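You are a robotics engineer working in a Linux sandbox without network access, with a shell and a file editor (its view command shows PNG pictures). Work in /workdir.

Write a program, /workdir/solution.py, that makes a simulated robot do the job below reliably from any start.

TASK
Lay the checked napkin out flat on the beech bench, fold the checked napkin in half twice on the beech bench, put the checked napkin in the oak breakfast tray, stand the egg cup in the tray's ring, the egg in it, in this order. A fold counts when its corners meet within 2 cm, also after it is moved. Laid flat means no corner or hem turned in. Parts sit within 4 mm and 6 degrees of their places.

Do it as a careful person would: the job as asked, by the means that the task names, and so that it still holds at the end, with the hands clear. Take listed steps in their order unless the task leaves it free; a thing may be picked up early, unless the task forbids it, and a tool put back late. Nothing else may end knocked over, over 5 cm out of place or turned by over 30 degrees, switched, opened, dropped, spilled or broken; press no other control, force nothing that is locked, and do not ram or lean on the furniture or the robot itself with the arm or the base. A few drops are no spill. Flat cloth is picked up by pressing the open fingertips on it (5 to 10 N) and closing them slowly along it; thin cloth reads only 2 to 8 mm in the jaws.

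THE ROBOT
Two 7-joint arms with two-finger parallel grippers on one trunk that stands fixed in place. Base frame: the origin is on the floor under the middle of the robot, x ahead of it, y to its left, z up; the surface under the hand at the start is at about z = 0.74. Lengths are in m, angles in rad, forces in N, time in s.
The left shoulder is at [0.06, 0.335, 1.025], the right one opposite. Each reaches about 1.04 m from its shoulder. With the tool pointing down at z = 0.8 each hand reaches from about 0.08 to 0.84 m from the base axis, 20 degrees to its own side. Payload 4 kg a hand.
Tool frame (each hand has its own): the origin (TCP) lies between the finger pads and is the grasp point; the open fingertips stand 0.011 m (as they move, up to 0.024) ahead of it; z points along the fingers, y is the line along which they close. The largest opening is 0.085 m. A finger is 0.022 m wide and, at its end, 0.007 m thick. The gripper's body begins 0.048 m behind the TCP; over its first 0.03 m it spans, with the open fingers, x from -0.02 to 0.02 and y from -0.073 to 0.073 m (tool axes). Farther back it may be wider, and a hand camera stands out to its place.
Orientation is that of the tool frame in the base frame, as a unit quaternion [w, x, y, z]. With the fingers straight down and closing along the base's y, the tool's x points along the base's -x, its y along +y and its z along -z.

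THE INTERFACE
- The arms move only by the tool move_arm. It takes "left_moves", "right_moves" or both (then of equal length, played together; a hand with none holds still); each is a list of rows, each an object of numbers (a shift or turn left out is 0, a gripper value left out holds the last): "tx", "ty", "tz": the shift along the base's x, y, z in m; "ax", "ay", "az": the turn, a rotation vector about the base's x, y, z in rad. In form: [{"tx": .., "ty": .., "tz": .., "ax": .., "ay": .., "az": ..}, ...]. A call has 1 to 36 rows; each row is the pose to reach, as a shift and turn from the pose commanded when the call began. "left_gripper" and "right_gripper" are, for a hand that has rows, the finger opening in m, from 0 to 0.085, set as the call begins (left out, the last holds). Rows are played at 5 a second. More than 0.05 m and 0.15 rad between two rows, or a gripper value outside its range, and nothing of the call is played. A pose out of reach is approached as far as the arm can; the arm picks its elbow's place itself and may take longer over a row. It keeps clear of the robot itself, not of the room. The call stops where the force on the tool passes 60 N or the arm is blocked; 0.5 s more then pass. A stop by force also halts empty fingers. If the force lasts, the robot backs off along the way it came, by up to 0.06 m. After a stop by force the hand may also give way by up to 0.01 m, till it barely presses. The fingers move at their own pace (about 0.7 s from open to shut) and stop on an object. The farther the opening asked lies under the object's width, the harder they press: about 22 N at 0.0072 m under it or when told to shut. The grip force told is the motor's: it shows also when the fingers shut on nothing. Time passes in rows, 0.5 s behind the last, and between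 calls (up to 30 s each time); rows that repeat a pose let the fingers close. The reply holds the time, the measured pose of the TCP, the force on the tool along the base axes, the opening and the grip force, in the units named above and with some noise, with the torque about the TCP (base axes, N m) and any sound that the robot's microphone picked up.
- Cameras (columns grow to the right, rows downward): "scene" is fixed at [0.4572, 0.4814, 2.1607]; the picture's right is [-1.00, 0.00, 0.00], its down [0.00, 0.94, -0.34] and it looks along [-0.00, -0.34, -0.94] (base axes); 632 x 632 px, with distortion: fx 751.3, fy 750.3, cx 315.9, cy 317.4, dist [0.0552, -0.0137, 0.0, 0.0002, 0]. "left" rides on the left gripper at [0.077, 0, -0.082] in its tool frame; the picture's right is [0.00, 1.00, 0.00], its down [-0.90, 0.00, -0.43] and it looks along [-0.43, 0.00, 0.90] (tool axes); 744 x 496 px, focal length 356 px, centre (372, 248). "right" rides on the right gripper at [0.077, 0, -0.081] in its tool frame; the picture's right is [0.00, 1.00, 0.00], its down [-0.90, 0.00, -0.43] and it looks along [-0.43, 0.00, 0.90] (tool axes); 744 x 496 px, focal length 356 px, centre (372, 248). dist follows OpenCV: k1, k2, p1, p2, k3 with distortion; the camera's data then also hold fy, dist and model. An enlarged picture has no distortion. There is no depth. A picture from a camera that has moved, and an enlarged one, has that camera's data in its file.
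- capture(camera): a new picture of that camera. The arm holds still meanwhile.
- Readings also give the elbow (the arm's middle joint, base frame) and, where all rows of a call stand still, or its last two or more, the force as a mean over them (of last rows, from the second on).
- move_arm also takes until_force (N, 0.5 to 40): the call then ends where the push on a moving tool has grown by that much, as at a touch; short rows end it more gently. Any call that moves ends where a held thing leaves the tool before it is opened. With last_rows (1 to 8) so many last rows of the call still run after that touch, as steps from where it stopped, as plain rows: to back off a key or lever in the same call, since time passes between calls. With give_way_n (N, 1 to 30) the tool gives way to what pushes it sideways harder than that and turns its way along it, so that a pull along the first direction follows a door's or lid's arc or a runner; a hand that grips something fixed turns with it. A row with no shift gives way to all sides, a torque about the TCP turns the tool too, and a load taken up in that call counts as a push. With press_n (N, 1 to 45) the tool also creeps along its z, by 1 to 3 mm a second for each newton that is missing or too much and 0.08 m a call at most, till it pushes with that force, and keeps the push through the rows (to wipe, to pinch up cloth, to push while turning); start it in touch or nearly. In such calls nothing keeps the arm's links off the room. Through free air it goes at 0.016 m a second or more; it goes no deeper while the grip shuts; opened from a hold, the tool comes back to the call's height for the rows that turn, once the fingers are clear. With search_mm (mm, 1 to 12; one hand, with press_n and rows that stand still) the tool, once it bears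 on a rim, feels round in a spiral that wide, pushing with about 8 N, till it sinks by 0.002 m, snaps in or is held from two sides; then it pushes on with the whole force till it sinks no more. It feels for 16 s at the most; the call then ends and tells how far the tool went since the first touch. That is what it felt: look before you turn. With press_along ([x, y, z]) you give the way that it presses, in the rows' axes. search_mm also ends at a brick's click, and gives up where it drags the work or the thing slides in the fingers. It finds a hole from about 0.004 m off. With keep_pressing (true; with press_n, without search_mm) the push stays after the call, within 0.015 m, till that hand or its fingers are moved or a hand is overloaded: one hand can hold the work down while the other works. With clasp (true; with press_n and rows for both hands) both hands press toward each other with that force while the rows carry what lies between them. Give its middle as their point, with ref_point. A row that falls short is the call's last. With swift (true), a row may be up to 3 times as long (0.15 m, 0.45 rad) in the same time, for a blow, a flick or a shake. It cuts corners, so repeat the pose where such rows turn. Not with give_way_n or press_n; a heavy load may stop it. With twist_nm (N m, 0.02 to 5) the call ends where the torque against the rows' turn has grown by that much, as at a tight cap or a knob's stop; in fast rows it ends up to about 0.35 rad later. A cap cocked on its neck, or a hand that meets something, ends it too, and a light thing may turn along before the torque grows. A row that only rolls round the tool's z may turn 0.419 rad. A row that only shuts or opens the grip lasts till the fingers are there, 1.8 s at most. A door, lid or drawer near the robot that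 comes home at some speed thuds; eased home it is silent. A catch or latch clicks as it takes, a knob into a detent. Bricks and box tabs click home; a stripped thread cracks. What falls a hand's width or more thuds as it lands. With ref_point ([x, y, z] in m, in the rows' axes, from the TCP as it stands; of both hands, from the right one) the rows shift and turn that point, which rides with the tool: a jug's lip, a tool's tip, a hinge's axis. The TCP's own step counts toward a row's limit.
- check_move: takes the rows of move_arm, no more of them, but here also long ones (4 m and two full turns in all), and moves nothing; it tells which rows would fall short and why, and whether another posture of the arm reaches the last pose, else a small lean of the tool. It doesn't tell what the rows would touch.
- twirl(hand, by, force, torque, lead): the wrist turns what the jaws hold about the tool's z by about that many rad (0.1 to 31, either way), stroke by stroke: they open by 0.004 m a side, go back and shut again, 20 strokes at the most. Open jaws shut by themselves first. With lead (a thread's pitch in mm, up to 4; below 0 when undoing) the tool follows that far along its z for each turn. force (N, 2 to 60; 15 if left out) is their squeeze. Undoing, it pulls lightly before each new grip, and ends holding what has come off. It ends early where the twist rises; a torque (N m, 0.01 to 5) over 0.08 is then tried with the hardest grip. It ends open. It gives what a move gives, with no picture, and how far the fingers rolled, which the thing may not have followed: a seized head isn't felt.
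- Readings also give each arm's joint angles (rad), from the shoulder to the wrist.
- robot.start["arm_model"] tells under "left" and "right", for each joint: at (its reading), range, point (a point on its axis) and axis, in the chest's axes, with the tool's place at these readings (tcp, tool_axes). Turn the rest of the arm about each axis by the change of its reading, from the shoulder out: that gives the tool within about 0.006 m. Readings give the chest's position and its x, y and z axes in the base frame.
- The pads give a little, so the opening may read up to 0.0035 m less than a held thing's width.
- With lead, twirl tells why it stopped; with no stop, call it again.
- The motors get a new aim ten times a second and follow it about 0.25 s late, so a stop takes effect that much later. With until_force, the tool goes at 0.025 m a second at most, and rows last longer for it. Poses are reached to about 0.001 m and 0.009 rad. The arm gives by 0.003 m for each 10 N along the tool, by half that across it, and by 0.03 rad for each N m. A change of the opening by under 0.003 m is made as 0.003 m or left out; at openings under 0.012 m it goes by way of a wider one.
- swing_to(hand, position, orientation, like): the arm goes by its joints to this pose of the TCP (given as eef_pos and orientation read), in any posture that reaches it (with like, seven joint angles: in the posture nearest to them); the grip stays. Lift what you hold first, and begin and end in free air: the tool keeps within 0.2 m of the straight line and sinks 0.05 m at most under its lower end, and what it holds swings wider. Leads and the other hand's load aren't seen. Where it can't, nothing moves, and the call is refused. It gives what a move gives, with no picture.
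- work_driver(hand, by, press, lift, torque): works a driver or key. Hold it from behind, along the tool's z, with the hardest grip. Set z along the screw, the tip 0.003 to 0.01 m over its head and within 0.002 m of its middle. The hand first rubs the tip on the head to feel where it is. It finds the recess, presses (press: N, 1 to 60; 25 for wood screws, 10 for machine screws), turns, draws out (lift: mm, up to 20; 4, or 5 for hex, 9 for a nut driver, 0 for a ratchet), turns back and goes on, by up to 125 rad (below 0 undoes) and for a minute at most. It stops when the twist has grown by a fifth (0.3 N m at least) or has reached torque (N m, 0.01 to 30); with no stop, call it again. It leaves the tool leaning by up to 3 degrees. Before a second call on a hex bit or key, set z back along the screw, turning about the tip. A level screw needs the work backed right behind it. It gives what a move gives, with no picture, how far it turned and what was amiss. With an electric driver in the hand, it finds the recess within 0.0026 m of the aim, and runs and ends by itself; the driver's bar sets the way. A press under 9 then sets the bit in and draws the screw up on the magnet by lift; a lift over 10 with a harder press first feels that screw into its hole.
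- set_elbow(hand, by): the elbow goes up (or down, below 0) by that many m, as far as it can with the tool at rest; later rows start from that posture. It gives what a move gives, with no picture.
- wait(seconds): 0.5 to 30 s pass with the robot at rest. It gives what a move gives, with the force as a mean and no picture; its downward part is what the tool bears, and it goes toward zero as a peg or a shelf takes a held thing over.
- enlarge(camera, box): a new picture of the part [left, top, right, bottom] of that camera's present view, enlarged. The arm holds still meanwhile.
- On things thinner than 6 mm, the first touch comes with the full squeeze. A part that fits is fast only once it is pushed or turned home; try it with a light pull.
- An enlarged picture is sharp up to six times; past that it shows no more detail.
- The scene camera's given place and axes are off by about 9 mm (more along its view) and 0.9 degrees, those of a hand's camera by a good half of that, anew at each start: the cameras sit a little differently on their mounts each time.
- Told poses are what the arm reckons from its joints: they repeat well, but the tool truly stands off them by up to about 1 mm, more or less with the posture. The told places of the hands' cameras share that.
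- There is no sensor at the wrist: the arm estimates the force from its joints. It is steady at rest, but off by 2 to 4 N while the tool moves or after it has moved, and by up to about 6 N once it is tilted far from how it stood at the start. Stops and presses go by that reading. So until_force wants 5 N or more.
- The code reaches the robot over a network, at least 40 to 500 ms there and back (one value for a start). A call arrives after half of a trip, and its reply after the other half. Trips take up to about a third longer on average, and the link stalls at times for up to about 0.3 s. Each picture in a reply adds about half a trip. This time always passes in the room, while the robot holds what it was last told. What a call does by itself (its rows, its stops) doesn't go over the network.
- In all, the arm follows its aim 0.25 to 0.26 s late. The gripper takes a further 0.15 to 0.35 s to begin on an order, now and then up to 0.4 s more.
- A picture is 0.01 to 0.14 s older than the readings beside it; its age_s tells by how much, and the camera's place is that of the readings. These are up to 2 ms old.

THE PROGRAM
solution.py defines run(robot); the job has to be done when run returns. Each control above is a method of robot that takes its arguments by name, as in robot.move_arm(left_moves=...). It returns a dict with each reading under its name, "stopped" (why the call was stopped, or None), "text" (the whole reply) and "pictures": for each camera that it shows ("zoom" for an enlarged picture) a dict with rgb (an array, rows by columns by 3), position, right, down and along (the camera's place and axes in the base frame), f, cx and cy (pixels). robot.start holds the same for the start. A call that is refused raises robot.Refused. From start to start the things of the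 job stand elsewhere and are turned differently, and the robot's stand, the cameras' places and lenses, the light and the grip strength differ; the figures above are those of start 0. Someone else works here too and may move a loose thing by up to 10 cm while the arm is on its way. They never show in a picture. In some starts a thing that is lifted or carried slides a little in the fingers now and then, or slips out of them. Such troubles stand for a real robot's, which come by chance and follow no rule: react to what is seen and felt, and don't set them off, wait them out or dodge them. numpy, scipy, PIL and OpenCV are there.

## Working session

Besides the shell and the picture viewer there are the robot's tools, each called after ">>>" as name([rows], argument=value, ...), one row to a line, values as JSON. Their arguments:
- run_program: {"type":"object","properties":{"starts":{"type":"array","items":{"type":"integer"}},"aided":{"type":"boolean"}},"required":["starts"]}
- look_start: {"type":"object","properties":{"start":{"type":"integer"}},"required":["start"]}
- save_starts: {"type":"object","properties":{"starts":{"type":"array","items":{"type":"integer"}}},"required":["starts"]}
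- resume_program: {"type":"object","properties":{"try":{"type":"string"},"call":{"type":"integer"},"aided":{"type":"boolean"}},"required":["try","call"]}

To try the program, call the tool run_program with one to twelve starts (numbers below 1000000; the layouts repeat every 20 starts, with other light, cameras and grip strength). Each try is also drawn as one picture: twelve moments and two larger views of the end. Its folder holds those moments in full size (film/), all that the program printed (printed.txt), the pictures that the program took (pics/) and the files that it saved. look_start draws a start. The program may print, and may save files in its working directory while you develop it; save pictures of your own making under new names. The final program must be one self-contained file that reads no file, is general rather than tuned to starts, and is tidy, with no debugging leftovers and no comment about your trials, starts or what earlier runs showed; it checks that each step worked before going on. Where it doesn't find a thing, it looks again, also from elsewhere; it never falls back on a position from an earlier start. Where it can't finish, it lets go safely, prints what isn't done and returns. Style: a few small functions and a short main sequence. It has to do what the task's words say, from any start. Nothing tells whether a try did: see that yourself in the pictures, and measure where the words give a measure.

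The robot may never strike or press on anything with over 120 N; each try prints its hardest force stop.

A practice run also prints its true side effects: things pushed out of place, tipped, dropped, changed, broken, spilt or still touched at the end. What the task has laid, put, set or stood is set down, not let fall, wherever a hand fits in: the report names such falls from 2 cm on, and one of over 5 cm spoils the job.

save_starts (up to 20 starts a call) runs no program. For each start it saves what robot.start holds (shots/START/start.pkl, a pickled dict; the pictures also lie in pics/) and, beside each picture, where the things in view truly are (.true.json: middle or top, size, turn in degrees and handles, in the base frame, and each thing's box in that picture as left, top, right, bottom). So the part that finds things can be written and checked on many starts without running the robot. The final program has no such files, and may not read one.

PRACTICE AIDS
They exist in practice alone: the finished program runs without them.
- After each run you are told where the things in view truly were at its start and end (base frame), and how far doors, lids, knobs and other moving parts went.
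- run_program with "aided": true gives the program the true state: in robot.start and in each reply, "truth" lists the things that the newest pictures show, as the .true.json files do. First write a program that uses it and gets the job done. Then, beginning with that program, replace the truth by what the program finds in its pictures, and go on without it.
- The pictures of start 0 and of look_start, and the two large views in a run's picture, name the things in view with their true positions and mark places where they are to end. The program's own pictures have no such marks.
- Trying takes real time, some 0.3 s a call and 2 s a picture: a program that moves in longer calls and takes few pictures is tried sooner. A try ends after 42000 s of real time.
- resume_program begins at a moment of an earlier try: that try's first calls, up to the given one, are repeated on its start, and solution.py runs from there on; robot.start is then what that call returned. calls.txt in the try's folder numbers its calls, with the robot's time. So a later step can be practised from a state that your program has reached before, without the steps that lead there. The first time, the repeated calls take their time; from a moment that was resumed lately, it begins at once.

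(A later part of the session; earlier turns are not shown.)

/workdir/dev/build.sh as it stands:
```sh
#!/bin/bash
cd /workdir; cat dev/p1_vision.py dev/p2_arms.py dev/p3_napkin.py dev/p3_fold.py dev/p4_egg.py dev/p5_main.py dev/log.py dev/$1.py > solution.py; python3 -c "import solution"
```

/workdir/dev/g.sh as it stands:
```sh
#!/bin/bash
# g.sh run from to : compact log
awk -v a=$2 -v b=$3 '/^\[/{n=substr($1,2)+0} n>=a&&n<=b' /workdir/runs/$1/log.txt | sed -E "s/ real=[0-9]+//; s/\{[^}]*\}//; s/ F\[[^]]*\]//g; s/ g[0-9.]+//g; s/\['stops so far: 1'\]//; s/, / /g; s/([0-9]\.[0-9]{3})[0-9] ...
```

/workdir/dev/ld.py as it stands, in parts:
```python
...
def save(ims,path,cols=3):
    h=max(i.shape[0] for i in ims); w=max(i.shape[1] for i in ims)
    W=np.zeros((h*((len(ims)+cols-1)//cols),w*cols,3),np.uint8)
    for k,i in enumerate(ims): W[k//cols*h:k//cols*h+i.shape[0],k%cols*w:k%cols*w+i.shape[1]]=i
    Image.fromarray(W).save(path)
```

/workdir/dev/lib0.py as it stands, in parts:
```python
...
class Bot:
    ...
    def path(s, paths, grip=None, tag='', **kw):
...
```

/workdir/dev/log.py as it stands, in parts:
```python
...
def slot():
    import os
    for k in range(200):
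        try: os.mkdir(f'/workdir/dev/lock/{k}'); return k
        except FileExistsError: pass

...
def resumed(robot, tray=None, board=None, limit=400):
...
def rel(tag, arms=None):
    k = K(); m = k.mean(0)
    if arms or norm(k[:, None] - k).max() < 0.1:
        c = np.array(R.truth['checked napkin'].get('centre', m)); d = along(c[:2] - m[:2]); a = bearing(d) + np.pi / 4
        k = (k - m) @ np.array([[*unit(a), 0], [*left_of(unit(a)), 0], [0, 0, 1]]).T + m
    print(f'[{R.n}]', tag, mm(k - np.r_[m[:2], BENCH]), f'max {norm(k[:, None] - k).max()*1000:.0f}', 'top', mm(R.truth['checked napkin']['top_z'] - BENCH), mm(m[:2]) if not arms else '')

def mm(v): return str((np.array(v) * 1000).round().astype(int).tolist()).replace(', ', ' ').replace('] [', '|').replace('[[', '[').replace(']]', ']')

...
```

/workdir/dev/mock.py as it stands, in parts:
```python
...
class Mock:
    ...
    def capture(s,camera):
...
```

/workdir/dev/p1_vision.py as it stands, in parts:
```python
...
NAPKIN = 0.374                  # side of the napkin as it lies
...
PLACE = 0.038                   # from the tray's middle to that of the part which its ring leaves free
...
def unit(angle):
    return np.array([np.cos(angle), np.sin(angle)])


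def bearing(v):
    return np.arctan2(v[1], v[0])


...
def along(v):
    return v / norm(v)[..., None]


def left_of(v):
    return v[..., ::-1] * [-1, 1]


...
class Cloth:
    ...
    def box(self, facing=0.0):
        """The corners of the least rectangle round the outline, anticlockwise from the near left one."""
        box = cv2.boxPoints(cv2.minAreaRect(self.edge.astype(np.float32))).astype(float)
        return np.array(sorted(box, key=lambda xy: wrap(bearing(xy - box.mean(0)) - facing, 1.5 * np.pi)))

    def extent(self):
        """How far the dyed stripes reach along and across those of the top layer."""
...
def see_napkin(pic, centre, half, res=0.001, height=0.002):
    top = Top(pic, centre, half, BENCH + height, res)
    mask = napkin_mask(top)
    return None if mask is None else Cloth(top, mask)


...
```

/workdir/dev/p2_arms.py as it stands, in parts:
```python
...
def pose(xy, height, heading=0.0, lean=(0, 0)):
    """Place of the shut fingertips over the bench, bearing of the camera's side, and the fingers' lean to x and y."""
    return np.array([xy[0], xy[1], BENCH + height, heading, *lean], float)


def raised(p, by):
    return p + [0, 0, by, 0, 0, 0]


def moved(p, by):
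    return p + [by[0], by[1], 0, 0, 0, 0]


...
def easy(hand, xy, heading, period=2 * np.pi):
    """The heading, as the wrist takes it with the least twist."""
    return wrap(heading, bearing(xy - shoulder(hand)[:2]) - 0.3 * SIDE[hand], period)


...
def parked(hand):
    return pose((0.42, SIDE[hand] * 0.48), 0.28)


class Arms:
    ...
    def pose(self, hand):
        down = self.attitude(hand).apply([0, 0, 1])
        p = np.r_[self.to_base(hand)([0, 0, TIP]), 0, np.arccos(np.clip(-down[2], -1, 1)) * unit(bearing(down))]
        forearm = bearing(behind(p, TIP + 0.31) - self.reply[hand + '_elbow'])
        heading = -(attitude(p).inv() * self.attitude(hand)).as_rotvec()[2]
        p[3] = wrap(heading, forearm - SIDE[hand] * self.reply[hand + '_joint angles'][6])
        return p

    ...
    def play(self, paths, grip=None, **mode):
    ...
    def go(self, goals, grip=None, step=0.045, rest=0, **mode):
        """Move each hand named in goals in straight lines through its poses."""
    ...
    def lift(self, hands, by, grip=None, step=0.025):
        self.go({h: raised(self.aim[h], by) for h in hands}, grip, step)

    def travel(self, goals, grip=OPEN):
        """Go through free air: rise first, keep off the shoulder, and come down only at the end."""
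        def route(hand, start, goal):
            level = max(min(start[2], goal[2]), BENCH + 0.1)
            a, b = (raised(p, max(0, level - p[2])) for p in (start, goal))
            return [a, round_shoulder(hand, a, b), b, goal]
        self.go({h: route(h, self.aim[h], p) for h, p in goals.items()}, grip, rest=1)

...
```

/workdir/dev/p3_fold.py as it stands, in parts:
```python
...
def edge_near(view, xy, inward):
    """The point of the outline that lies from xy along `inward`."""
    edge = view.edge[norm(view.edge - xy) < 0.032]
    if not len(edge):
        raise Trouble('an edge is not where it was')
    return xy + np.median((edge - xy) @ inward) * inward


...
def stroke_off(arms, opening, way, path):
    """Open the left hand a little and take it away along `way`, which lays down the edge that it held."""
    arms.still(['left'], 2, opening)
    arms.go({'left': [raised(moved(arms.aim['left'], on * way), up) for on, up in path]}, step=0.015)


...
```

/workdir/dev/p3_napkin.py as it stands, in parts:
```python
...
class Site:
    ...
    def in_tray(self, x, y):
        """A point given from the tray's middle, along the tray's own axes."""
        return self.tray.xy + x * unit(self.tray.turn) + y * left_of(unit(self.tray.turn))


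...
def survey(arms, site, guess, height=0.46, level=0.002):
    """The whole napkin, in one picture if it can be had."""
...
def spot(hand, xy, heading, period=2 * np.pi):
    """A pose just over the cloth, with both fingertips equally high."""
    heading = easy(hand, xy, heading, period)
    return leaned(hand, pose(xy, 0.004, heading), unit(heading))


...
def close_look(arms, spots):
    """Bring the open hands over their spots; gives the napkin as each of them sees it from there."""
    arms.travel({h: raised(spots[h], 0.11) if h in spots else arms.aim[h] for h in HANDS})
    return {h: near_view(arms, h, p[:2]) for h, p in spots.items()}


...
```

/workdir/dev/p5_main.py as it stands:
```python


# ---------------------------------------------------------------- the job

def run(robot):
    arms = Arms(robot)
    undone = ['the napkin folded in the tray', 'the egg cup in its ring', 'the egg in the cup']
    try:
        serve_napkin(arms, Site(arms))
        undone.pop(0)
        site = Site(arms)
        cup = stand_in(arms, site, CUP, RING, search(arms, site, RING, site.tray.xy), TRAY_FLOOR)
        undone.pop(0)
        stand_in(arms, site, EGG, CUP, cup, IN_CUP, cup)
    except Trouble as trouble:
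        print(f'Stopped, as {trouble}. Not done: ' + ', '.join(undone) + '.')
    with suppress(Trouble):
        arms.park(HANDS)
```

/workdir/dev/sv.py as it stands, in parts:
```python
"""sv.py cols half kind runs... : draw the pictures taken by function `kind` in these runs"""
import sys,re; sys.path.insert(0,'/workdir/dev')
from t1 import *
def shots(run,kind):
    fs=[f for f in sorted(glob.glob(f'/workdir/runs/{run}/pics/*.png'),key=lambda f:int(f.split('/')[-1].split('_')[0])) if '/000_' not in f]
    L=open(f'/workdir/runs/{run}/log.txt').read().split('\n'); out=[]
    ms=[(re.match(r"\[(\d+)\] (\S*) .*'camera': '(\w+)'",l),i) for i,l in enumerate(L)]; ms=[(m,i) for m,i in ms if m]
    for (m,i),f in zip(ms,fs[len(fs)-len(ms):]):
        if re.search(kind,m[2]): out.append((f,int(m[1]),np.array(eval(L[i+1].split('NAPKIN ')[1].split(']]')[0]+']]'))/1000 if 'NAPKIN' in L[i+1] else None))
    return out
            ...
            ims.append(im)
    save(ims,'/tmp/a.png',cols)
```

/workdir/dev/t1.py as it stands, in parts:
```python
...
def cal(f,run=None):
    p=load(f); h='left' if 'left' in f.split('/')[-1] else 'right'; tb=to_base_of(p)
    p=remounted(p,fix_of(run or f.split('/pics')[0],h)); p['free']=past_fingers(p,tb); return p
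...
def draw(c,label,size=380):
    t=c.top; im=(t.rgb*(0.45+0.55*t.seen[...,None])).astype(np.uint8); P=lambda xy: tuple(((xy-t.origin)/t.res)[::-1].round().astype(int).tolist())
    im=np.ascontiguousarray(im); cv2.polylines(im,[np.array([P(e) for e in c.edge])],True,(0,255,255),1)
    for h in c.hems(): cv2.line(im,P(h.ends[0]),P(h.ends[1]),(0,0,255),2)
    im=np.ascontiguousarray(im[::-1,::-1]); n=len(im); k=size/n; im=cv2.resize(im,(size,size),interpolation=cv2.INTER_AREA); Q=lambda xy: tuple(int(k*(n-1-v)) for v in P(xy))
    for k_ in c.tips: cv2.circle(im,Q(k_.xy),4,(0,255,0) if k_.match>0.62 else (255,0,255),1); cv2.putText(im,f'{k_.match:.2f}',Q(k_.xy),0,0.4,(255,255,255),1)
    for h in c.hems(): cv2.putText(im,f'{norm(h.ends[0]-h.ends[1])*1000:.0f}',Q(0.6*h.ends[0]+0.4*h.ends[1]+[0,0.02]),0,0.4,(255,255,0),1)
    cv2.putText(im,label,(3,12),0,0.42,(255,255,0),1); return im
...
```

```bash
cd /workdir; dev/g.sh 207_start128 104 134 230; echo; grep -n "carry" runs/195_start120/log.txt | head -2 | cut -c1-80; python3 - <<'E'
import sys; sys.path.insert(0,'/workdir/dev')
from sv import *
ims=[]
for run in ('207_start128','195_start120','207_start138','207_start135'):
    for f,n,K in shots(run,'survey|close_look'):
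        if K is not None and np.ptp(K[:,:2],axis=0).max()<0.06 and len([1 for i in ims if i[0]==run])<3:
            p=cal(f); c=see_napkin(p,K[:,:2].mean(0)+(0.09,0.09),0.14,height=0.008)
            if c is None: continue
            im=draw(c,f'{run[-3:]} {n}',330)
            for j,k in enumerate(K): cv2.putText(im,str(j),tuple(int(330*(1-v/0.28))+d for v,d in zip((k[:2]-c.top.origin)[::-1],(-3,4))),0,0.4,(0,255,0),1)
            ims.append((run,im))
save([i[1] for i in ims],'/tmp/a.png',3)
E
```

```text
[104] fold_again>roll_over>go t=223.8   l [0.377 -0.085 0.791] o0.002 q7 -0.88 | r [0.419 -0.479 1.043] o0.039 q7 0.159
      NAPKIN [[347 -106 743] [346 -87 779] [352 -82 782] [350 -103 742]] 0.26 0.782
[105] roll_over>near_view>look t=223.8   
      NAPKIN [[347 -106 743] [346 -87 779] [352 -82 782] [350 -103 742]] 0.26 0.782
[106] fold_again>roll_over>go t=224.8   l [0.377 -0.089 0.791] o0.002 q7 -0.883 | r [0.419 -0.479 1.043] o0.039 q7 0.159
      NAPKIN [[347 -107 743] [345 -91 778] [352 -85 781] [350 -105 742]] 0.26 0.781
[107] roll_over>stroke_off>still t=226.2   l [0.377 -0.089 0.791] o0.012 q7 -0.883 | r [0.419 -0.479 1.043] o0.039 q7 0.159
      NAPKIN [[347 -107 743] [349 -95 775] [351 -91 774] [350 -105 742]] 0.26 0.775
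[108] roll_over>stroke_off>go t=228.1   l [0.377 -0.134 0.841] o0.012 q7 -0.927 | r [0.419 -0.479 1.043] o0.039 q7 0.159
      NAPKIN [[347 -108 742] [345 -114 742] [346 -106 744] [350 -105 741]] 0.27 0.753
[109] fold_again>travel>go t=232.5   l [0.419 0.480 1.043] o0.085 q7 0.539 | r [0.419 -0.479 1.043] o0.039 q7 0.159
      NAPKIN [[347 -108 742] [345 -114 742] [346 -106 744] [350 -105 741]] 0.27 0.753
[110] fold_again>travel>go t=236.3   l [0.419 0.480 1.043] o0.085 q7 0.538 | r [0.347 -0.103 0.873] o0.085 q7 -1.147
      NAPKIN [[347 -108 742] [345 -114 742] [346 -106 744] [350 -105 741]] 0.27 0.753
[111] fold_again>near_view>look t=236.3   
      NAPKIN [[347 -108 742] [345 -114 742] [346 -106 744] [350 -105 741]] 0.27 0.753
[112] look_at>travel>go t=238.4   l [0.42 0.479 1.043] o0.085 q7 0.536 | r [0.362 -0.022 1.024] o0.085 q7 -1.312
      NAPKIN [[347 -108 742] [345 -114 742] [346 -106 744] [350 -105 741]] 0.27 0.753
[113] survey>look_at>look t=238.4   
      NAPKIN [[347 -108 742] [345 -114 742] [346 -106 744] [350 -105 741]] 0.27 0.753
[114] look_at>travel>go t=242.4   l [0.327 0.369 1.083] o0.085 q7 0.04 | r [0.420 -0.479 1.043] o0.085 q7 0.3
      NAPKIN [[347 -108 742] [345 -114 742] [346 -106 744] [350 -105 741]] 0.27 0.753
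[115] locate>look_at>look t=242.4   
      NAPKIN [[347 -108 742] [345 -114 742] [346 -106 744] [350 -105 741]] 0.27 0.753
[116] close_look>travel>go t=245.8   l [0.438 0.082 0.878] o0.085 q7 -0.609 | r [0.42 -0.479 1.043] o0.085 q7 0.3
      NAPKIN [[347 -108 742] [345 -114 742] [346 -106 744] [350 -105 741]] 0.27 0.753
[117] close_look>near_view>look t=245.8   
      NAPKIN [[347 -108 742] [345 -114 742] [346 -106 744] [350 -105 741]] 0.27 0.753
[118] pinch>travel>go t=248.8   l [0.438 0.068 0.798] o0.032 q7 -0.641 | r [0.42 -0.479 1.043] o0.085 q7 0.3
      NAPKIN [[347 -108 742] [345 -114 742] [346 -106 744] [350 -105 741]] 0.27 0.753
[119] carry>pinch>go t=249.6   l [0.438 0.068 0.767] o0.032 q7 -0.642 | r [0.42 -0.479 1.043] o0.085 q7 0.3
      NAPKIN [[347 -108 742] [345 -114 742] [346 -106 744] [350 -105 741]] 0.27 0.753
[120] pinch>shut>still t=250.9   l [0.438 0.068 0.765] o0.032 q7 -0.639 | r [0.419 -0.479 1.043] o0.085 q7 0.3
      NAPKIN [[347 -108 742] [345 -114 742] [346 -106 744] [350 -105 741]] 0.27 0.753
[121] carry>pinch>shut t=252.1   l [0.438 0.066 0.765] o0.021 q7 -0.637 | r [0.419 -0.479 1.043] o0.085 q7 0.3
      NAPKIN [[347 -106 742] [345 -111 742] [346 -104 744] [350 -104 741]] 0.27 0.753
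[122] carry>pinch>shut t=253.5   l [0.440 0.068 0.766] o0.013 q7 -0.646 | r [0.419 -0.479 1.043] o0.085 q7 0.3
      NAPKIN [[347 -107 742] [345 -111 743] [334 -85 743] [350 -104 741]] 0.27 0.766
[123] carry>pinch>shut t=255.3   l [0.440 0.067 0.767] o0.002 q7 -0.644 | r [0.419 -0.479 1.043] o0.085 q7 0.3
      NAPKIN [[347 -105 742] [345 -108 743] [328 -73 741] [350 -102 741]] 0.25 0.79
[124] pinch>lift>go t=256.1   l [0.438 0.068 0.774] o0.002 q7 -0.642 | r [0.42 -0.479 1.043] o0.085 q7 0.3
      NAPKIN [[347 -103 742] [345 -107 743] [328 -72 741] [350 -101 741]] 0.25 0.793
[125] put_in_tray>carry>go t=260.2   l [0.442 0.454 0.780] o0.002 q7 0.473 | r [0.419 -0.479 1.043] o0.085 q7 0.3
      NAPKIN [[346 278 749] [342 277 750] [324 316 747] [348 280 747]] 0.26 0.796
[126] carry>stroke_off>still t=261.6   l [0.442 0.453 0.779] o0.015 q7 0.471 | r [0.419 -0.479 1.043] o0.085 q7 0.3
      NAPKIN [[346 278 749] [342 277 750] [324 315 747] [348 280 747]] 0.28 0.773
[127] carry>stroke_off>go t=263.6   l [0.442 0.475 0.86] o0.015 q7 0.497 | r [0.419 -0.479 1.043] o0.085 q7 0.3
      NAPKIN [[346 278 749] [342 277 750] [324 315 747] [348 280 747]] 0.28 0.764
[128] look_at>travel>go t=266.0   l [0.365 0.368 1.022] o0.085 q7 0.347 | r [0.419 -0.479 1.043] o0.085 q7 0.309
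      NAPKIN [[346 278 749] [342 277 750] [324 315 747] [348 280 747]] 0.28 0.764
[129] survey>look_at>look t=266.0   
      NAPKIN [[346 278 749] [342 277 750] [324 315 747] [348 280 747]] 0.28 0.764
[130] set_down>park>still t=267.2   l [0.365 0.369 1.022] o0.085 q7 0.347 | r [0.419 -0.479 1.043] o0.085 q7 0.309
      NAPKIN [[346 278 749] [342 277 750] [324 315 747] [348 280 747]] 0.28 0.764
[131] park>lift>go t=268.4   l [0.365 0.369 1.022] o0.085 q7 0.347 | r [0.419 -0.479 1.094] o0.085 q7 0.323
      NAPKIN [[346 278 749] [342 277 750] [324 315 747] [348 280 747]] 0.28 0.764
[132] park>travel>go t=269.9   l [0.365 0.369 1.022] o0.085 q7 0.347 | r [0.420 -0.480 1.043] o0.085 q7 0.304
      NAPKIN [[346 278 749] [342 277 750] [324 315 747] [348 280 747]] 0.28 0.764
[133] set_down>park>still t=270.7   l [0.365 0.369 1.022] o0.085 q7 0.347 | r [0.420 -0.481 1.043] o0.085 q7 0.304
      NAPKIN [[346 278 749] [342 277 750] [324 315 747] [348 280 747]] 0.28 0.764
[134] park>lift>go t=271.9   l [0.365 0.369 1.072] o0.085 q7 0.36 | r [0.420 -0.480 1.043] o0.085 q7 0.304
      NAPKIN [[346 278 749] [342 277 750] [324 315 747] [348 280 747]] 0.28 0.764

229:[115] carry>pinch>go t=276.4 real=610 {'left_moves': 1}  l [0.5414, 0.0087, 
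233:[117] carry>pinch>shut t=279.4 real=619 {'left_moves': 1, 'press_n': 9, 'lef
```

View /tmp/a.png

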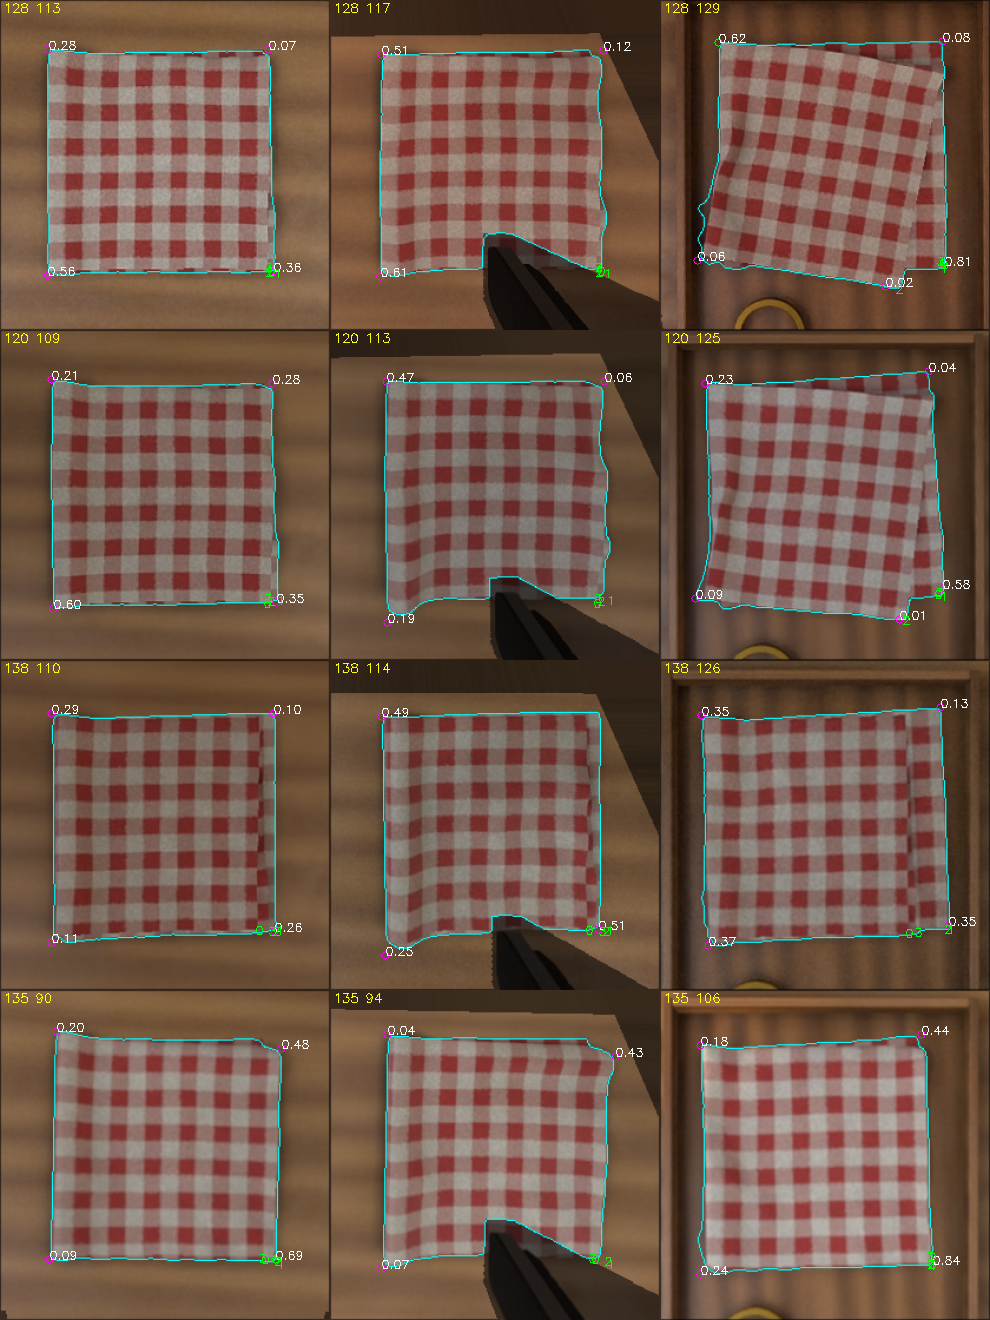

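```bash
cd /workdir; cat > dev/x48.py <<'E'

def run(robot):
    v = slot()
    arms, site = resumed(robot)
    cloth = survey(arms, site, site.in_tray(PLACE, -0.39), 0.26, 0.008)
    near_left, _, _, far_left = cloth.box()
    way, into = left_of(along(far_left - near_left)), left_of(unit(site.tray.turn))
    p = spot('left', (near_left + far_left) / 2, bearing(far_left - near_left))
    inset, opening, press, still = VARIANTS[v]; print(VARIANTS[v])
    p[:2] = edge_near(close_look(arms, {'left': p})['left'], p[:2], -way) - inset * way
    rel('before')
    arms.travel({'left': raised(p, 0.03)}, opening); arms.go({'left': p})
    arms.still(['left'], 4, press_n=press)
    for share in (2 / 3, 1 / 3, 0):
        arms.play({'left': [moved(arms.aim['left'], -s * opening * way) for s in (1 / 12, 1 / 6)] if still else [arms.aim['left']]}, share * opening, press_n=press)
        rel('shut')
    arms.lift(['left'], 0.012, 0.0, 0.015); print(arms.opening('left'))
    end = pose(site.in_tray(PLACE, NAPKIN / 4 - 0.013), 0.016, site.tray.turn, -0.2 * into)
    arms.go({'left': [raised(moved(arms.aim['left'], 0.03 * way), 0.034), raised(moved(end, -0.03 * into), 0.034), end]}, step=0.025)
    rel('carried')
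    stroke_off(arms, 0.016, into, [(0.008, 0.004), (0.022, 0.03), (0.022, 0.08)])
    cloth = survey(arms, site, site.in_tray(PLACE, 0), 0.26, 0.014)
    rel('tray'); print(mm(cloth.extent()), mm(cloth.centre - site.in_tray(PLACE, 0)))

VARIANTS = [(0.01, 0.032, 9, 1), (0.01, 0.032, 5, 0), (0.006, 0.032, 5, 1), (0.01, 0.032, 9, 0)]
E
dev/build.sh x48; rm -rf dev/lock; mkdir dev/lock
```

```text
(no output)
```

>>> resume_program(try="207_start128", call=113, aided=true)

```text
start 128: the program ran to its end; ended at 278 s after 24 calls; force stops 0; side effects: none; picture: runs/209_start128/film.png
truly, at the start (base frame, m): checked napkin middle [0.577, -0.284, 0.756], its own corners [[0.608, -0.243, 0.741], [0.689, -0.317, 0.741], [0.556, -0.353, 0.741], [0.442, -0.19, 0.741]], 31% lying open; beech bench top [0.585, 0.19, 0.74], turned -90.0 degrees; oak breakfast tray top [0.443, 0.37, 0.746], turned -90.0 degrees; egg cup middle [0.281, -0.337, 0.771], turned -2.0 degrees; boiled egg middle [0.285, -0.247, 0.777], turned -2.0 degrees; egg board middle [0.283, -0.292, 0.752], turned -2.0 degrees; oak breakfast tray middle [0.405, 0.37, 0.751], turned -90.0 degrees
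truly, at the end (base frame, m): checked napkin middle [0.443, 0.375, 0.749], its own corners [[0.361, 0.276, 0.749], [0.357, 0.275, 0.75], [0.331, 0.315, 0.747], [0.363, 0.278, 0.747]], 28% lying open; beech bench top [0.585, 0.19, 0.74], turned -90.0 degrees; oak breakfast tray top [0.443, 0.37, 0.746], turned -90.0 degrees; egg cup middle [0.281, -0.337, 0.771], turned -2.0 degrees; boiled egg middle [0.285, -0.247, 0.777], turned -2.0 degrees; oak breakfast tray middle [0.405, 0.37, 0.751], turned -90.0 degrees; egg board middle [0.283, -0.292, 0.752], turned -2.0 degrees
site [(0.406, 0.373, -0.014), (0.284, -0.291, -0.035)]
[10] t=253 seen 0.25 (0.01, 0.032, 9, 1)
[12] before [0 0 2|-6 2 2|2 1 4|3 -3 1] max 10 top 13 [347 -108]
[16] shut [0 0 2|-5 3 2|3 1 4|2 -3 1] max 10 top 13 [347 -108]
[17] shut [-2 -2 2|-7 0 2|9 8 3|1 -6 1] max 19 top 28 [344 -106]
[18] shut [-3 -4 2|-8 -1 2|11 11 2|0 -7 1] max 23 top 35 [342 -104]
0.0036
[20] carried [-10 -8 8|-11 -4 10|29 22 7|-8 -10 7] max 50 top 39 [353 286]
[24] t=277 seen 0.27 [24] tray [-10 -8 9|-11 -4 10|29 22 7|-8 -10 7] max 49 top 26 [353 286]
[218 216] [-4 9]
```

```bash
cd /workdir; cat > dev/x48.py <<'E'

def run(robot):
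    v = slot()
    arms, site = resumed(robot, (0.406, 0.373, -0.014), (0.284, -0.291, -0.035))
    cloth = survey(arms, site, site.in_tray(PLACE, -0.39), 0.26, 0.008)
    near_left, _, _, far_left = cloth.box()
    way, into = left_of(along(far_left - near_left)), left_of(unit(site.tray.turn))
    p = spot('left', (near_left + far_left) / 2, bearing(far_left - near_left))
    inset, opening, press, still, pre = VARIANTS[v]; print(VARIANTS[v])
    edge = edge_near(close_look(arms, {'left': p})['left'], p[:2], -way)
    p[:2] = edge - inset * way
    rel('before')
    if pre == 'stroke':
        q = p.copy(); q[:2] = edge - 0.03 * way + 0.3 * (near_left - far_left)
        arms.travel({'left': raised(q, 0.03)}, 0.0); arms.go({'left': raised(q, 0.004)}); arms.still(['left'], 4, press_n=3); rel('touch')
        arms.go({'left': moved(arms.aim['left'], -0.008 * way)}, step=0.003, press_n=3); rel('stroked')
        arms.lift(['left'], 0.03, 0.02); rel('lifted')
    if pre == 'along':
        p[3] = easy('left', p[:2], p[3] + np.pi / 2, np.pi)
    arms.travel({'left': raised(p, 0.03)}, opening); arms.go({'left': p})
    arms.still(['left'], 4, press_n=press)
    for share in (2 / 3, 1 / 3, 0):
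        arms.play({'left': [moved(arms.aim['left'], -s * opening * way) for s in (1 / 12, 1 / 6)] if still else [arms.aim['left']]}, share * opening, press_n=press)
        rel('shut')
    arms.lift(['left'], 0.012, 0.0, 0.015); print(arms.opening('left'))
    end = pose(site.in_tray(PLACE, NAPKIN / 4 - 0.003 - inset), 0.016, arms.aim['left'][3], -0.2 * into)
    arms.go({'left': [raised(moved(arms.aim['left'], 0.03 * way), 0.034), raised(moved(end, -0.03 * into), 0.034), end]}, step=0.025)
    rel('carried')
    stroke_off(arms, opening / 2, into, [(0.008, 0.004), (0.022, 0.03), (0.022, 0.08)])
    cloth = survey(arms, site, site.in_tray(PLACE, 0), 0.26, 0.014)
    rel('tray'); print(mm(cloth.extent()), mm(cloth.centre - site.in_tray(PLACE, 0)))

VARIANTS = [(0.01, 0.032, 5, 0, ''), (0.01, 0.032, 9, 0, 'stroke'), (0.012, 0.03, 9, 0, 'along'), (0.025, 0.03, 9, 0, '')]
E
dev/build.sh x48; rm -rf dev/lock; mkdir dev/lock
```

```text
(no output)
```

>>> resume_program(try="207_start128", call=113, aided=true)

```text
start 128: the program ran to its end; ended at 274 s after 20 calls; force stops 0; side effects: none; picture: runs/210_start128/film.png
truly, at the start (base frame, m): checked napkin middle [0.577, -0.284, 0.756], its own corners [[0.608, -0.243, 0.741], [0.689, -0.317, 0.741], [0.556, -0.353, 0.741], [0.442, -0.19, 0.741]], 31% lying open; beech bench top [0.585, 0.19, 0.74], turned -90.0 degrees; oak breakfast tray top [0.443, 0.37, 0.746], turned -90.0 degrees; egg cup middle [0.281, -0.337, 0.771], turned -2.0 degrees; boiled egg middle [0.285, -0.247, 0.777], turned -2.0 degrees; egg board middle [0.283, -0.292, 0.752], turned -2.0 degrees; oak breakfast tray middle [0.405, 0.37, 0.751], turned -90.0 degrees
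truly, at the end (base frame, m): checked napkin middle [0.437, 0.374, 0.749], its own corners [[0.351, 0.278, 0.749], [0.348, 0.277, 0.75], [0.326, 0.319, 0.747], [0.353, 0.281, 0.747]], 28% lying open; beech bench top [0.585, 0.19, 0.74], turned -90.0 degrees; oak breakfast tray top [0.443, 0.37, 0.746], turned -90.0 degrees; egg cup middle [0.281, -0.337, 0.771], turned -2.0 degrees; boiled egg middle [0.285, -0.247, 0.777], turned -2.0 degrees; oak breakfast tray middle [0.405, 0.37, 0.751], turned -90.0 degrees; egg board middle [0.283, -0.292, 0.752], turned -2.0 degrees
[6] t=245 seen 0.25 (0.01, 0.032, 5, 0, '')
[8] before [0 0 2|-6 2 2|2 1 4|3 -3 1] max 10 top 13 [347 -108]
[12] shut [0 0 2|-4 2 2|4 1 4|1 -3 1] max 8 top 13 [347 -106]
[13] shut [-6 -4 2|-10 -2 3|20 14 1|-4 -7 1] max 35 top 38 [343 -100]
[14] shut [-8 -6 2|-12 -3 3|26 18 1|-6 -9 1] max 44 top 48 [341 -96]
0.0033
[16] carried [-11 -7 8|-12 -4 10|31 20 7|-8 -9 7] max 50 top 54 [344 289]
[20] t=274 seen 0.27 [20] tray [-10 -7 9|-12 -4 10|29 20 7|-7 -9 7] max 48 top 25 [344 289]
[221 218] [-12 9]
```

>>> resume_program(try="207_start128", call=113, aided=true)

```text
start 128: the program crashed; ended at 254 s after 9 calls; force stops 0; side effects: none; picture: runs/211_start128/film.png
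truly, at the start (base frame, m): checked napkin middle [0.577, -0.284, 0.756], its own corners [[0.608, -0.243, 0.741], [0.689, -0.317, 0.741], [0.556, -0.353, 0.741], [0.442, -0.19, 0.741]], 31% lying open; beech bench top [0.585, 0.19, 0.74], turned -90.0 degrees; oak breakfast tray top [0.443, 0.37, 0.746], turned -90.0 degrees; egg cup middle [0.281, -0.337, 0.771], turned -2.0 degrees; boiled egg middle [0.285, -0.247, 0.777], turned -2.0 degrees; egg board middle [0.283, -0.292, 0.752], turned -2.0 degrees; oak breakfast tray middle [0.405, 0.37, 0.751], turned -90.0 degrees
truly, at the end (base frame, m): checked napkin middle [0.435, -0.018, 0.742], its own corners [[0.347, -0.108, 0.742], [0.345, -0.114, 0.742], [0.346, -0.106, 0.744], [0.35, -0.105, 0.741]], 27% lying open; beech bench top [0.585, 0.19, 0.74], turned -90.0 degrees; egg cup middle [0.281, -0.337, 0.771], turned -2.0 degrees; boiled egg middle [0.285, -0.247, 0.777], turned -2.0 degrees; oak breakfast tray middle [0.405, 0.37, 0.751], turned -90.0 degrees; egg board middle [0.283, -0.292, 0.752], turned -2.0 degrees
[6] t=245 seen 0.25 (0.01, 0.032, 9, 0, 'stroke')
[8] before [0 0 2|-6 2 2|2 1 4|3 -3 1] max 10 top 13 [347 -108]
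  [9] ['travel', 'go']  ['left hand out of reach, approached as far as the arm can: row 3 (row 3: the arm would meet the other arm; short by 0.033 m and 0.0 rad)']
Traceback (most recent call last):
  File "solution.py", line 1355, in run
    arms.travel({'left': raised(q, 0.03)}, 0.0); arms.go({'left': raised(q, 0.004)}); arms.still(['left'], 4, press_n=3); rel('touch')
    ~~~~~~~~~~~^^^^^^^^^^^^^^^^^^^^^^^^^^^^^^^^
  File "solution.py", line 536, in travel
    self.go({h: route(h, self.aim[h], p) for h, p in goals.items()}, grip, rest=1)
    ~~~~~~~^^^^^^^^^^^^^^^^^^^^^^^^^^^^^^^^^^^^^^^^^^^^^^^^^^^^^^^^^^^^^^^^^^^^^^^
  File "solution.py", line 522, in go
    self.play({h: np.stack([np.interp(times, marks, k) for k in way.T], 1) for h, way in ways.items()}, grip, **mode)
    ~~~~~~~~~^^^^^^^^^^^^^^^^^^^^^^^^^^^^^^^^^^^^^^^^^^^^^^^^^^^^^^^^^^^^^^^^^^^^^^^^^^^^^^^^^^^^^^^^^^^^^^^^^^^^^^^^
  File "solution.py", line 512, in play
    raise Trouble('a hand fell short of its place')
<run_path>.Trouble: a hand fell short of its place
```

>>> resume_program(try="207_start128", call=113, aided=true)

```text
start 128: the program ran to its end; ended at 272 s after 20 calls; force stops 0; side effects: none; picture: runs/212_start128/film.png
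truly, at the start (base frame, m): checked napkin middle [0.577, -0.284, 0.756], its own corners [[0.608, -0.243, 0.741], [0.689, -0.317, 0.741], [0.556, -0.353, 0.741], [0.442, -0.19, 0.741]], 31% lying open; beech bench top [0.585, 0.19, 0.74], turned -90.0 degrees; oak breakfast tray top [0.443, 0.37, 0.746], turned -90.0 degrees; egg cup middle [0.281, -0.337, 0.771], turned -2.0 degrees; boiled egg middle [0.285, -0.247, 0.777], turned -2.0 degrees; egg board middle [0.283, -0.292, 0.752], turned -2.0 degrees; oak breakfast tray middle [0.405, 0.37, 0.751], turned -90.0 degrees
truly, at the end (base frame, m): checked napkin middle [0.446, 0.365, 0.75], its own corners [[0.371, 0.26, 0.749], [0.369, 0.256, 0.75], [0.36, 0.285, 0.749], [0.372, 0.263, 0.748]], 26% lying open; beech bench top [0.585, 0.19, 0.74], turned -90.0 degrees; oak breakfast tray top [0.443, 0.37, 0.746], turned -90.0 degrees; egg cup middle [0.281, -0.337, 0.771], turned -2.0 degrees; boiled egg middle [0.285, -0.247, 0.777], turned -2.0 degrees; oak breakfast tray middle [0.405, 0.37, 0.751], turned -90.0 degrees; egg board middle [0.283, -0.292, 0.752], turned -2.0 degrees
[6] t=245 seen 0.25 (0.012, 0.03, 9, 0, 'along')
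[8] before [0 0 2|-6 2 2|2 1 4|3 -3 1] max 10 top 13 [347 -108]
[12] shut [-1 0 2|-6 3 2|4 2 4|3 -3 1] max 10 top 22 [347 -106]
[13] shut [-2 -1 2|-6 2 3|7 3 4|1 -4 1] max 13 top 35 [347 -106]
[14] shut [-1 -1 2|-7 2 2|8 4 4|1 -4 1] max 15 top 39 [350 -105]
0.0021
[16] carried [-7 -2 9|-10 0 10|21 6 9|-4 -4 8] max 31 top 36 [368 266]
[20] t=272 seen 0.25 [20] tray [-6 -2 9|-10 0 10|20 6 9|-3 -4 8] max 30 top 34 [368 266]
[205 206] [6 -9]
```

>>> resume_program(try="207_start128", call=113, aided=true)

```text
start 128: the program ran to its end; ended at 270 s after 20 calls; force stops 0; side effects: none; picture: runs/213_start128/film.png
truly, at the start (base frame, m): checked napkin middle [0.577, -0.284, 0.756], its own corners [[0.608, -0.243, 0.741], [0.689, -0.317, 0.741], [0.556, -0.353, 0.741], [0.442, -0.19, 0.741]], 31% lying open; beech bench top [0.585, 0.19, 0.74], turned -90.0 degrees; oak breakfast tray top [0.443, 0.37, 0.746], turned -90.0 degrees; egg cup middle [0.281, -0.337, 0.771], turned -2.0 degrees; boiled egg middle [0.285, -0.247, 0.777], turned -2.0 degrees; egg board middle [0.283, -0.292, 0.752], turned -2.0 degrees; oak breakfast tray middle [0.405, 0.37, 0.751], turned -90.0 degrees
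truly, at the end (base frame, m): checked napkin middle [0.431, 0.345, 0.75], its own corners [[0.345, 0.249, 0.758], [0.344, 0.246, 0.763], [0.301, 0.342, 0.747], [0.348, 0.249, 0.755]], 29% lying open; beech bench top [0.585, 0.19, 0.74], turned -90.0 degrees; oak breakfast tray top [0.443, 0.37, 0.746], turned -90.0 degrees; egg cup middle [0.281, -0.337, 0.771], turned -2.0 degrees; boiled egg middle [0.285, -0.247, 0.777], turned -2.0 degrees; oak breakfast tray middle [0.405, 0.37, 0.751], turned -90.0 degrees; egg board middle [0.283, -0.292, 0.752], turned -2.0 degrees
[6] t=245 seen 0.25 (0.025, 0.03, 9, 0, '')
[8] before [0 0 2|-6 2 2|2 1 4|3 -3 1] max 10 top 13 [347 -108]
[12] shut [-2 -1 2|-7 1 3|8 5 4|0 -4 1] max 16 top 19 [346 -105]
[13] shut [-8 -5 2|-12 -3 3|25 17 1|-5 -8 1] max 43 top 39 [342 -100]
[14] shut [-9 -6 2|-14 -4 3|29 20 1|-6 -9 1] max 49 top 43 [341 -98]
0.0015
[16] carried [10 -22 18|9 -25 23|-33 71 7|13 -22 15] max 106 top 43 [335 271]
[20] t=270 seen 0.29 [20] tray [10 -22 18|9 -25 23|-34 71 7|13 -22 15] max 106 top 37 [334 271]
[256 236] [-24 -12]
```

```bash
cd /workdir; ls runs | tail -3; ls runs/210_start128 runs/210_start128/film
```

```text
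211_start128
212_start128
213_start128
runs/210_start128:
calls.txt
film
film.png
log.txt
pics
printed.txt
solution.py

runs/210_start128/film:
00_238s.png
01_238s.png
02_252s.png
03_252s.png
04_252s.png
05_252s.png
06_267s.png
07_267s.png
08_267s.png
09_267s.png
10_274s.png
11_274s.png
```

```bash
cd /workdir; python3 - <<'E'
from PIL import Image
import glob
fs=sorted(glob.glob('runs/210_start128/film/*.png'))
print([Image.open(f).size for f in fs[:2]])
print(sorted(glob.glob('runs/210_start128/pics/*.png')))
E
```

```text
[(640, 400), (640, 400)]
['runs/210_start128/pics/145_right.png', 'runs/210_start128/pics/147_left.png', 'runs/210_start128/pics/148_right.png', 'runs/210_start128/pics/151_right.png', 'runs/210_start128/pics/153_left.png', 'runs/210_start128/pics/167_left.png']
```

View /workdir/runs/210_start128/film/06_267s.png

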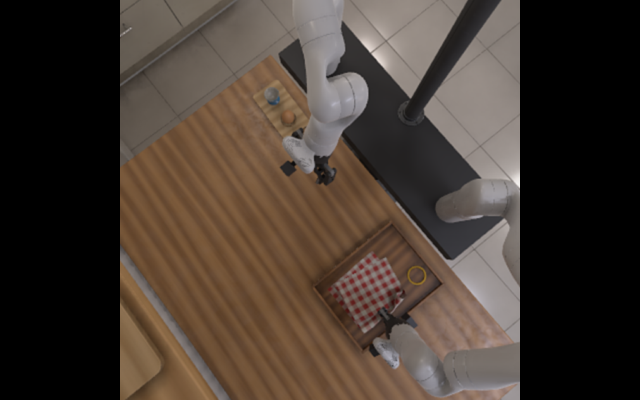

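```bash
cd /workdir; for r in 190_start114 191_start89 195_start12{0,1,2,3,6,7} 207_start1{28,32,34,35,37,38}; do echo -n "$r "; grep -A1 -E "carry>close_look>near_view|close_look>near_view>look|carry>pinch>shut" runs/$r/log.txt | grep NAPKIN | awk '$(NF-1)<0.3{printf "%s ", $NF}'; echo; done
sed -i "s/^    near_left, _, _, far_left = cloth.box()/    arms.travel({'right': parked('right')}); near_left, _, _, far_left = cloth.box()/; s/^VARIANTS = .*/VARIANTS = [(0.01, 0.032, 9, 0, 'stroke')]/" dev/x48.py; dev/build.sh x48; rm -rf dev/lock; mkdir dev/lock
```

```text
190_start114 0.758 0.758 0.76 0.762 
191_start89 0.756 0.757 0.761 0.758 
195_start120 0.76 0.759 0.768 0.784 
195_start121 0.757 0.757 0.763 0.76 
195_start122 0.756 0.757 0.761 0.758 
195_start123 0.758 0.757 0.759 0.759 
195_start126 0.757 0.757 0.759 0.758 
195_start127 0.757 0.757 0.765 0.764 
207_start128 0.753 0.753 0.766 0.79 0.777 0.777 0.776 0.776 
207_start132 0.756 0.756 0.759 0.758 
207_start134 0.76 0.76 0.765 0.768 
207_start135 0.756 0.756 0.759 0.758 
207_start137 0.764 0.764 0.765 0.765 
207_start138 0.759 0.758 0.76 0.761 
```

>>> resume_program(try="207_start128", call=113, aided=true)

```text
start 128: the program ran to its end; ended at 283 s after 26 calls; force stops 0; side effects: none; picture: runs/214_start128/film.png
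truly, at the start (base frame, m): checked napkin middle [0.577, -0.284, 0.756], its own corners [[0.608, -0.243, 0.741], [0.689, -0.317, 0.741], [0.556, -0.353, 0.741], [0.442, -0.19, 0.741]], 31% lying open; beech bench top [0.585, 0.19, 0.74], turned -90.0 degrees; oak breakfast tray top [0.443, 0.37, 0.746], turned -90.0 degrees; egg cup middle [0.281, -0.337, 0.771], turned -2.0 degrees; boiled egg middle [0.285, -0.247, 0.777], turned -2.0 degrees; egg board middle [0.283, -0.292, 0.752], turned -2.0 degrees; oak breakfast tray middle [0.405, 0.37, 0.751], turned -90.0 degrees
truly, at the end (base frame, m): checked napkin middle [0.439, 0.375, 0.749], its own corners [[0.356, 0.277, 0.749], [0.353, 0.276, 0.75], [0.33, 0.316, 0.747], [0.358, 0.279, 0.747]], 28% lying open; beech bench top [0.585, 0.19, 0.74], turned -90.0 degrees; oak breakfast tray top [0.443, 0.37, 0.746], turned -90.0 degrees; egg cup middle [0.281, -0.337, 0.771], turned -2.0 degrees; boiled egg middle [0.285, -0.247, 0.777], turned -2.0 degrees; oak breakfast tray middle [0.405, 0.37, 0.751], turned -90.0 degrees; egg board middle [0.283, -0.292, 0.752], turned -2.0 degrees
[6] t=245 seen 0.25 (0.01, 0.032, 9, 0, 'stroke')
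[9] before [0 0 2|-6 2 2|2 1 4|3 -3 1] max 10 top 13 [347 -108]
[12] touch [0 0 2|-6 2 2|2 1 4|3 -3 1] max 10 top 13 [347 -108]
[13] stroked [0 0 2|-6 2 2|2 1 4|3 -3 1] max 10 top 13 [347 -108]
[14] lifted [0 0 2|-6 2 2|2 1 4|3 -3 1] max 10 top 13 [347 -108]
[18] shut [0 0 2|-5 2 2|2 1 4|2 -3 1] max 9 top 13 [347 -106]
[19] shut [-6 -4 2|-10 -2 3|20 13 1|-4 -7 1] max 34 top 30 [343 -100]
[20] shut [-8 -6 2|-12 -3 3|26 18 1|-6 -9 1] max 43 top 48 [342 -97]
0.0036
[22] carried [-10 -7 8|-11 -4 10|29 20 7|-8 -9 7] max 48 top 54 [349 287]
[26] t=283 seen 0.27 [26] tray [-10 -7 9|-11 -4 10|29 20 7|-8 -9 7] max 47 top 24 [349 287]
[221 216] [-7 9]
```

```bash
cd /workdir; cat > dev/x49.py <<'E'

def run(robot):
    arms, site = resumed(robot, (0.406, 0.373, -0.014), (0.284, -0.291, -0.035))
    cloth = survey(arms, site, site.in_tray(PLACE, -0.39), 0.26, 0.008)
    arms.travel({'right': parked('right')}); near_left, _, _, far_left = cloth.box()
    way, into = left_of(along(far_left - near_left)), left_of(unit(site.tray.turn))
    p = spot('left', (near_left + far_left) / 2, bearing(far_left - near_left))
    inset, opening, press = 0.01, 0.032, 9
    edge = edge_near(close_look(arms, {'left': p})['left'], p[:2], -way)
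    p[:2] = edge - inset * way
    rel('before')
    arms.travel({'left': raised(p, 0.03)}, opening); arms.go({'left': p})
    arms.still(['left'], 4, press_n=press)
    R.capture(camera='left')
    for share in (5 / 6, 2 / 3, 1 / 2, 1 / 3, 0):
        arms.play({'left': [arms.aim['left']]}, share * opening, press_n=press)
        rel('shut'); R.capture(camera='left')
E
dev/build.sh x49
```

```text
(no output)
```

>>> resume_program(try="207_start128", call=113, aided=true)

```text
start 128: the program ran to its end; ended at 269 s after 23 calls; force stops 0; side effects: napkin is still touched; picture: runs/215_start128/film.png
truly, at the start (base frame, m): checked napkin middle [0.577, -0.284, 0.756], its own corners [[0.608, -0.243, 0.741], [0.689, -0.317, 0.741], [0.556, -0.353, 0.741], [0.442, -0.19, 0.741]], 31% lying open; beech bench top [0.585, 0.19, 0.74], turned -90.0 degrees; oak breakfast tray top [0.443, 0.37, 0.746], turned -90.0 degrees; egg cup middle [0.281, -0.337, 0.771], turned -2.0 degrees; boiled egg middle [0.285, -0.247, 0.777], turned -2.0 degrees; egg board middle [0.283, -0.292, 0.752], turned -2.0 degrees; oak breakfast tray middle [0.405, 0.37, 0.751], turned -90.0 degrees
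truly, at the end (base frame, m): checked napkin middle [0.432, -0.012, 0.744], its own corners [[0.346, -0.106, 0.742], [0.344, -0.11, 0.743], [0.325, -0.07, 0.741], [0.35, -0.103, 0.741]], 25% lying open; beech bench top [0.585, 0.19, 0.74], turned -90.0 degrees; oak breakfast tray top [0.443, 0.37, 0.746], turned -90.0 degrees; egg cup middle [0.281, -0.337, 0.771], turned -2.0 degrees; boiled egg middle [0.285, -0.247, 0.777], turned -2.0 degrees; oak breakfast tray middle [0.405, 0.37, 0.751], turned -90.0 degrees; egg board middle [0.283, -0.292, 0.752], turned -2.0 degrees
[6] t=245 seen 0.25 [9] before [0 0 2|-6 2 2|2 1 4|3 -3 1] max 10 top 13 [347 -108]
[14] shut [1 0 2|-5 2 2|2 1 4|3 -3 1] max 9 top 13 [347 -108]
[16] shut [-1 0 2|-4 3 2|3 1 4|2 -3 1] max 9 top 13 [347 -106]
[18] shut [-2 -1 2|-6 2 3|7 4 3|0 -4 1] max 13 top 19 [346 -104]
[20] shut [-8 -5 2|-12 -3 3|25 17 1|-6 -9 1] max 43 top 47 [341 -98]
[22] shut [-9 -5 2|-13 -3 3|27 17 1|-5 -9 1] max 44 top 51 [341 -97]
```

```bash
cd /workdir; python3 - <<'E'
import glob,cv2,numpy as np
r=sorted(glob.glob('runs/2*_start128'))[-1]
fs=sorted(glob.glob(r+'/pics/*_left.png'))[-6:]
ims=[cv2.imread(f)[40:420,170:574] for f in fs]
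cv2.imwrite('/tmp/a.png',np.clip(np.vstack([np.hstack(ims[:3]),np.hstack(ims[3:])])*1.4,0,255).astype(np.uint8))
E
```

```text
(no output)
```

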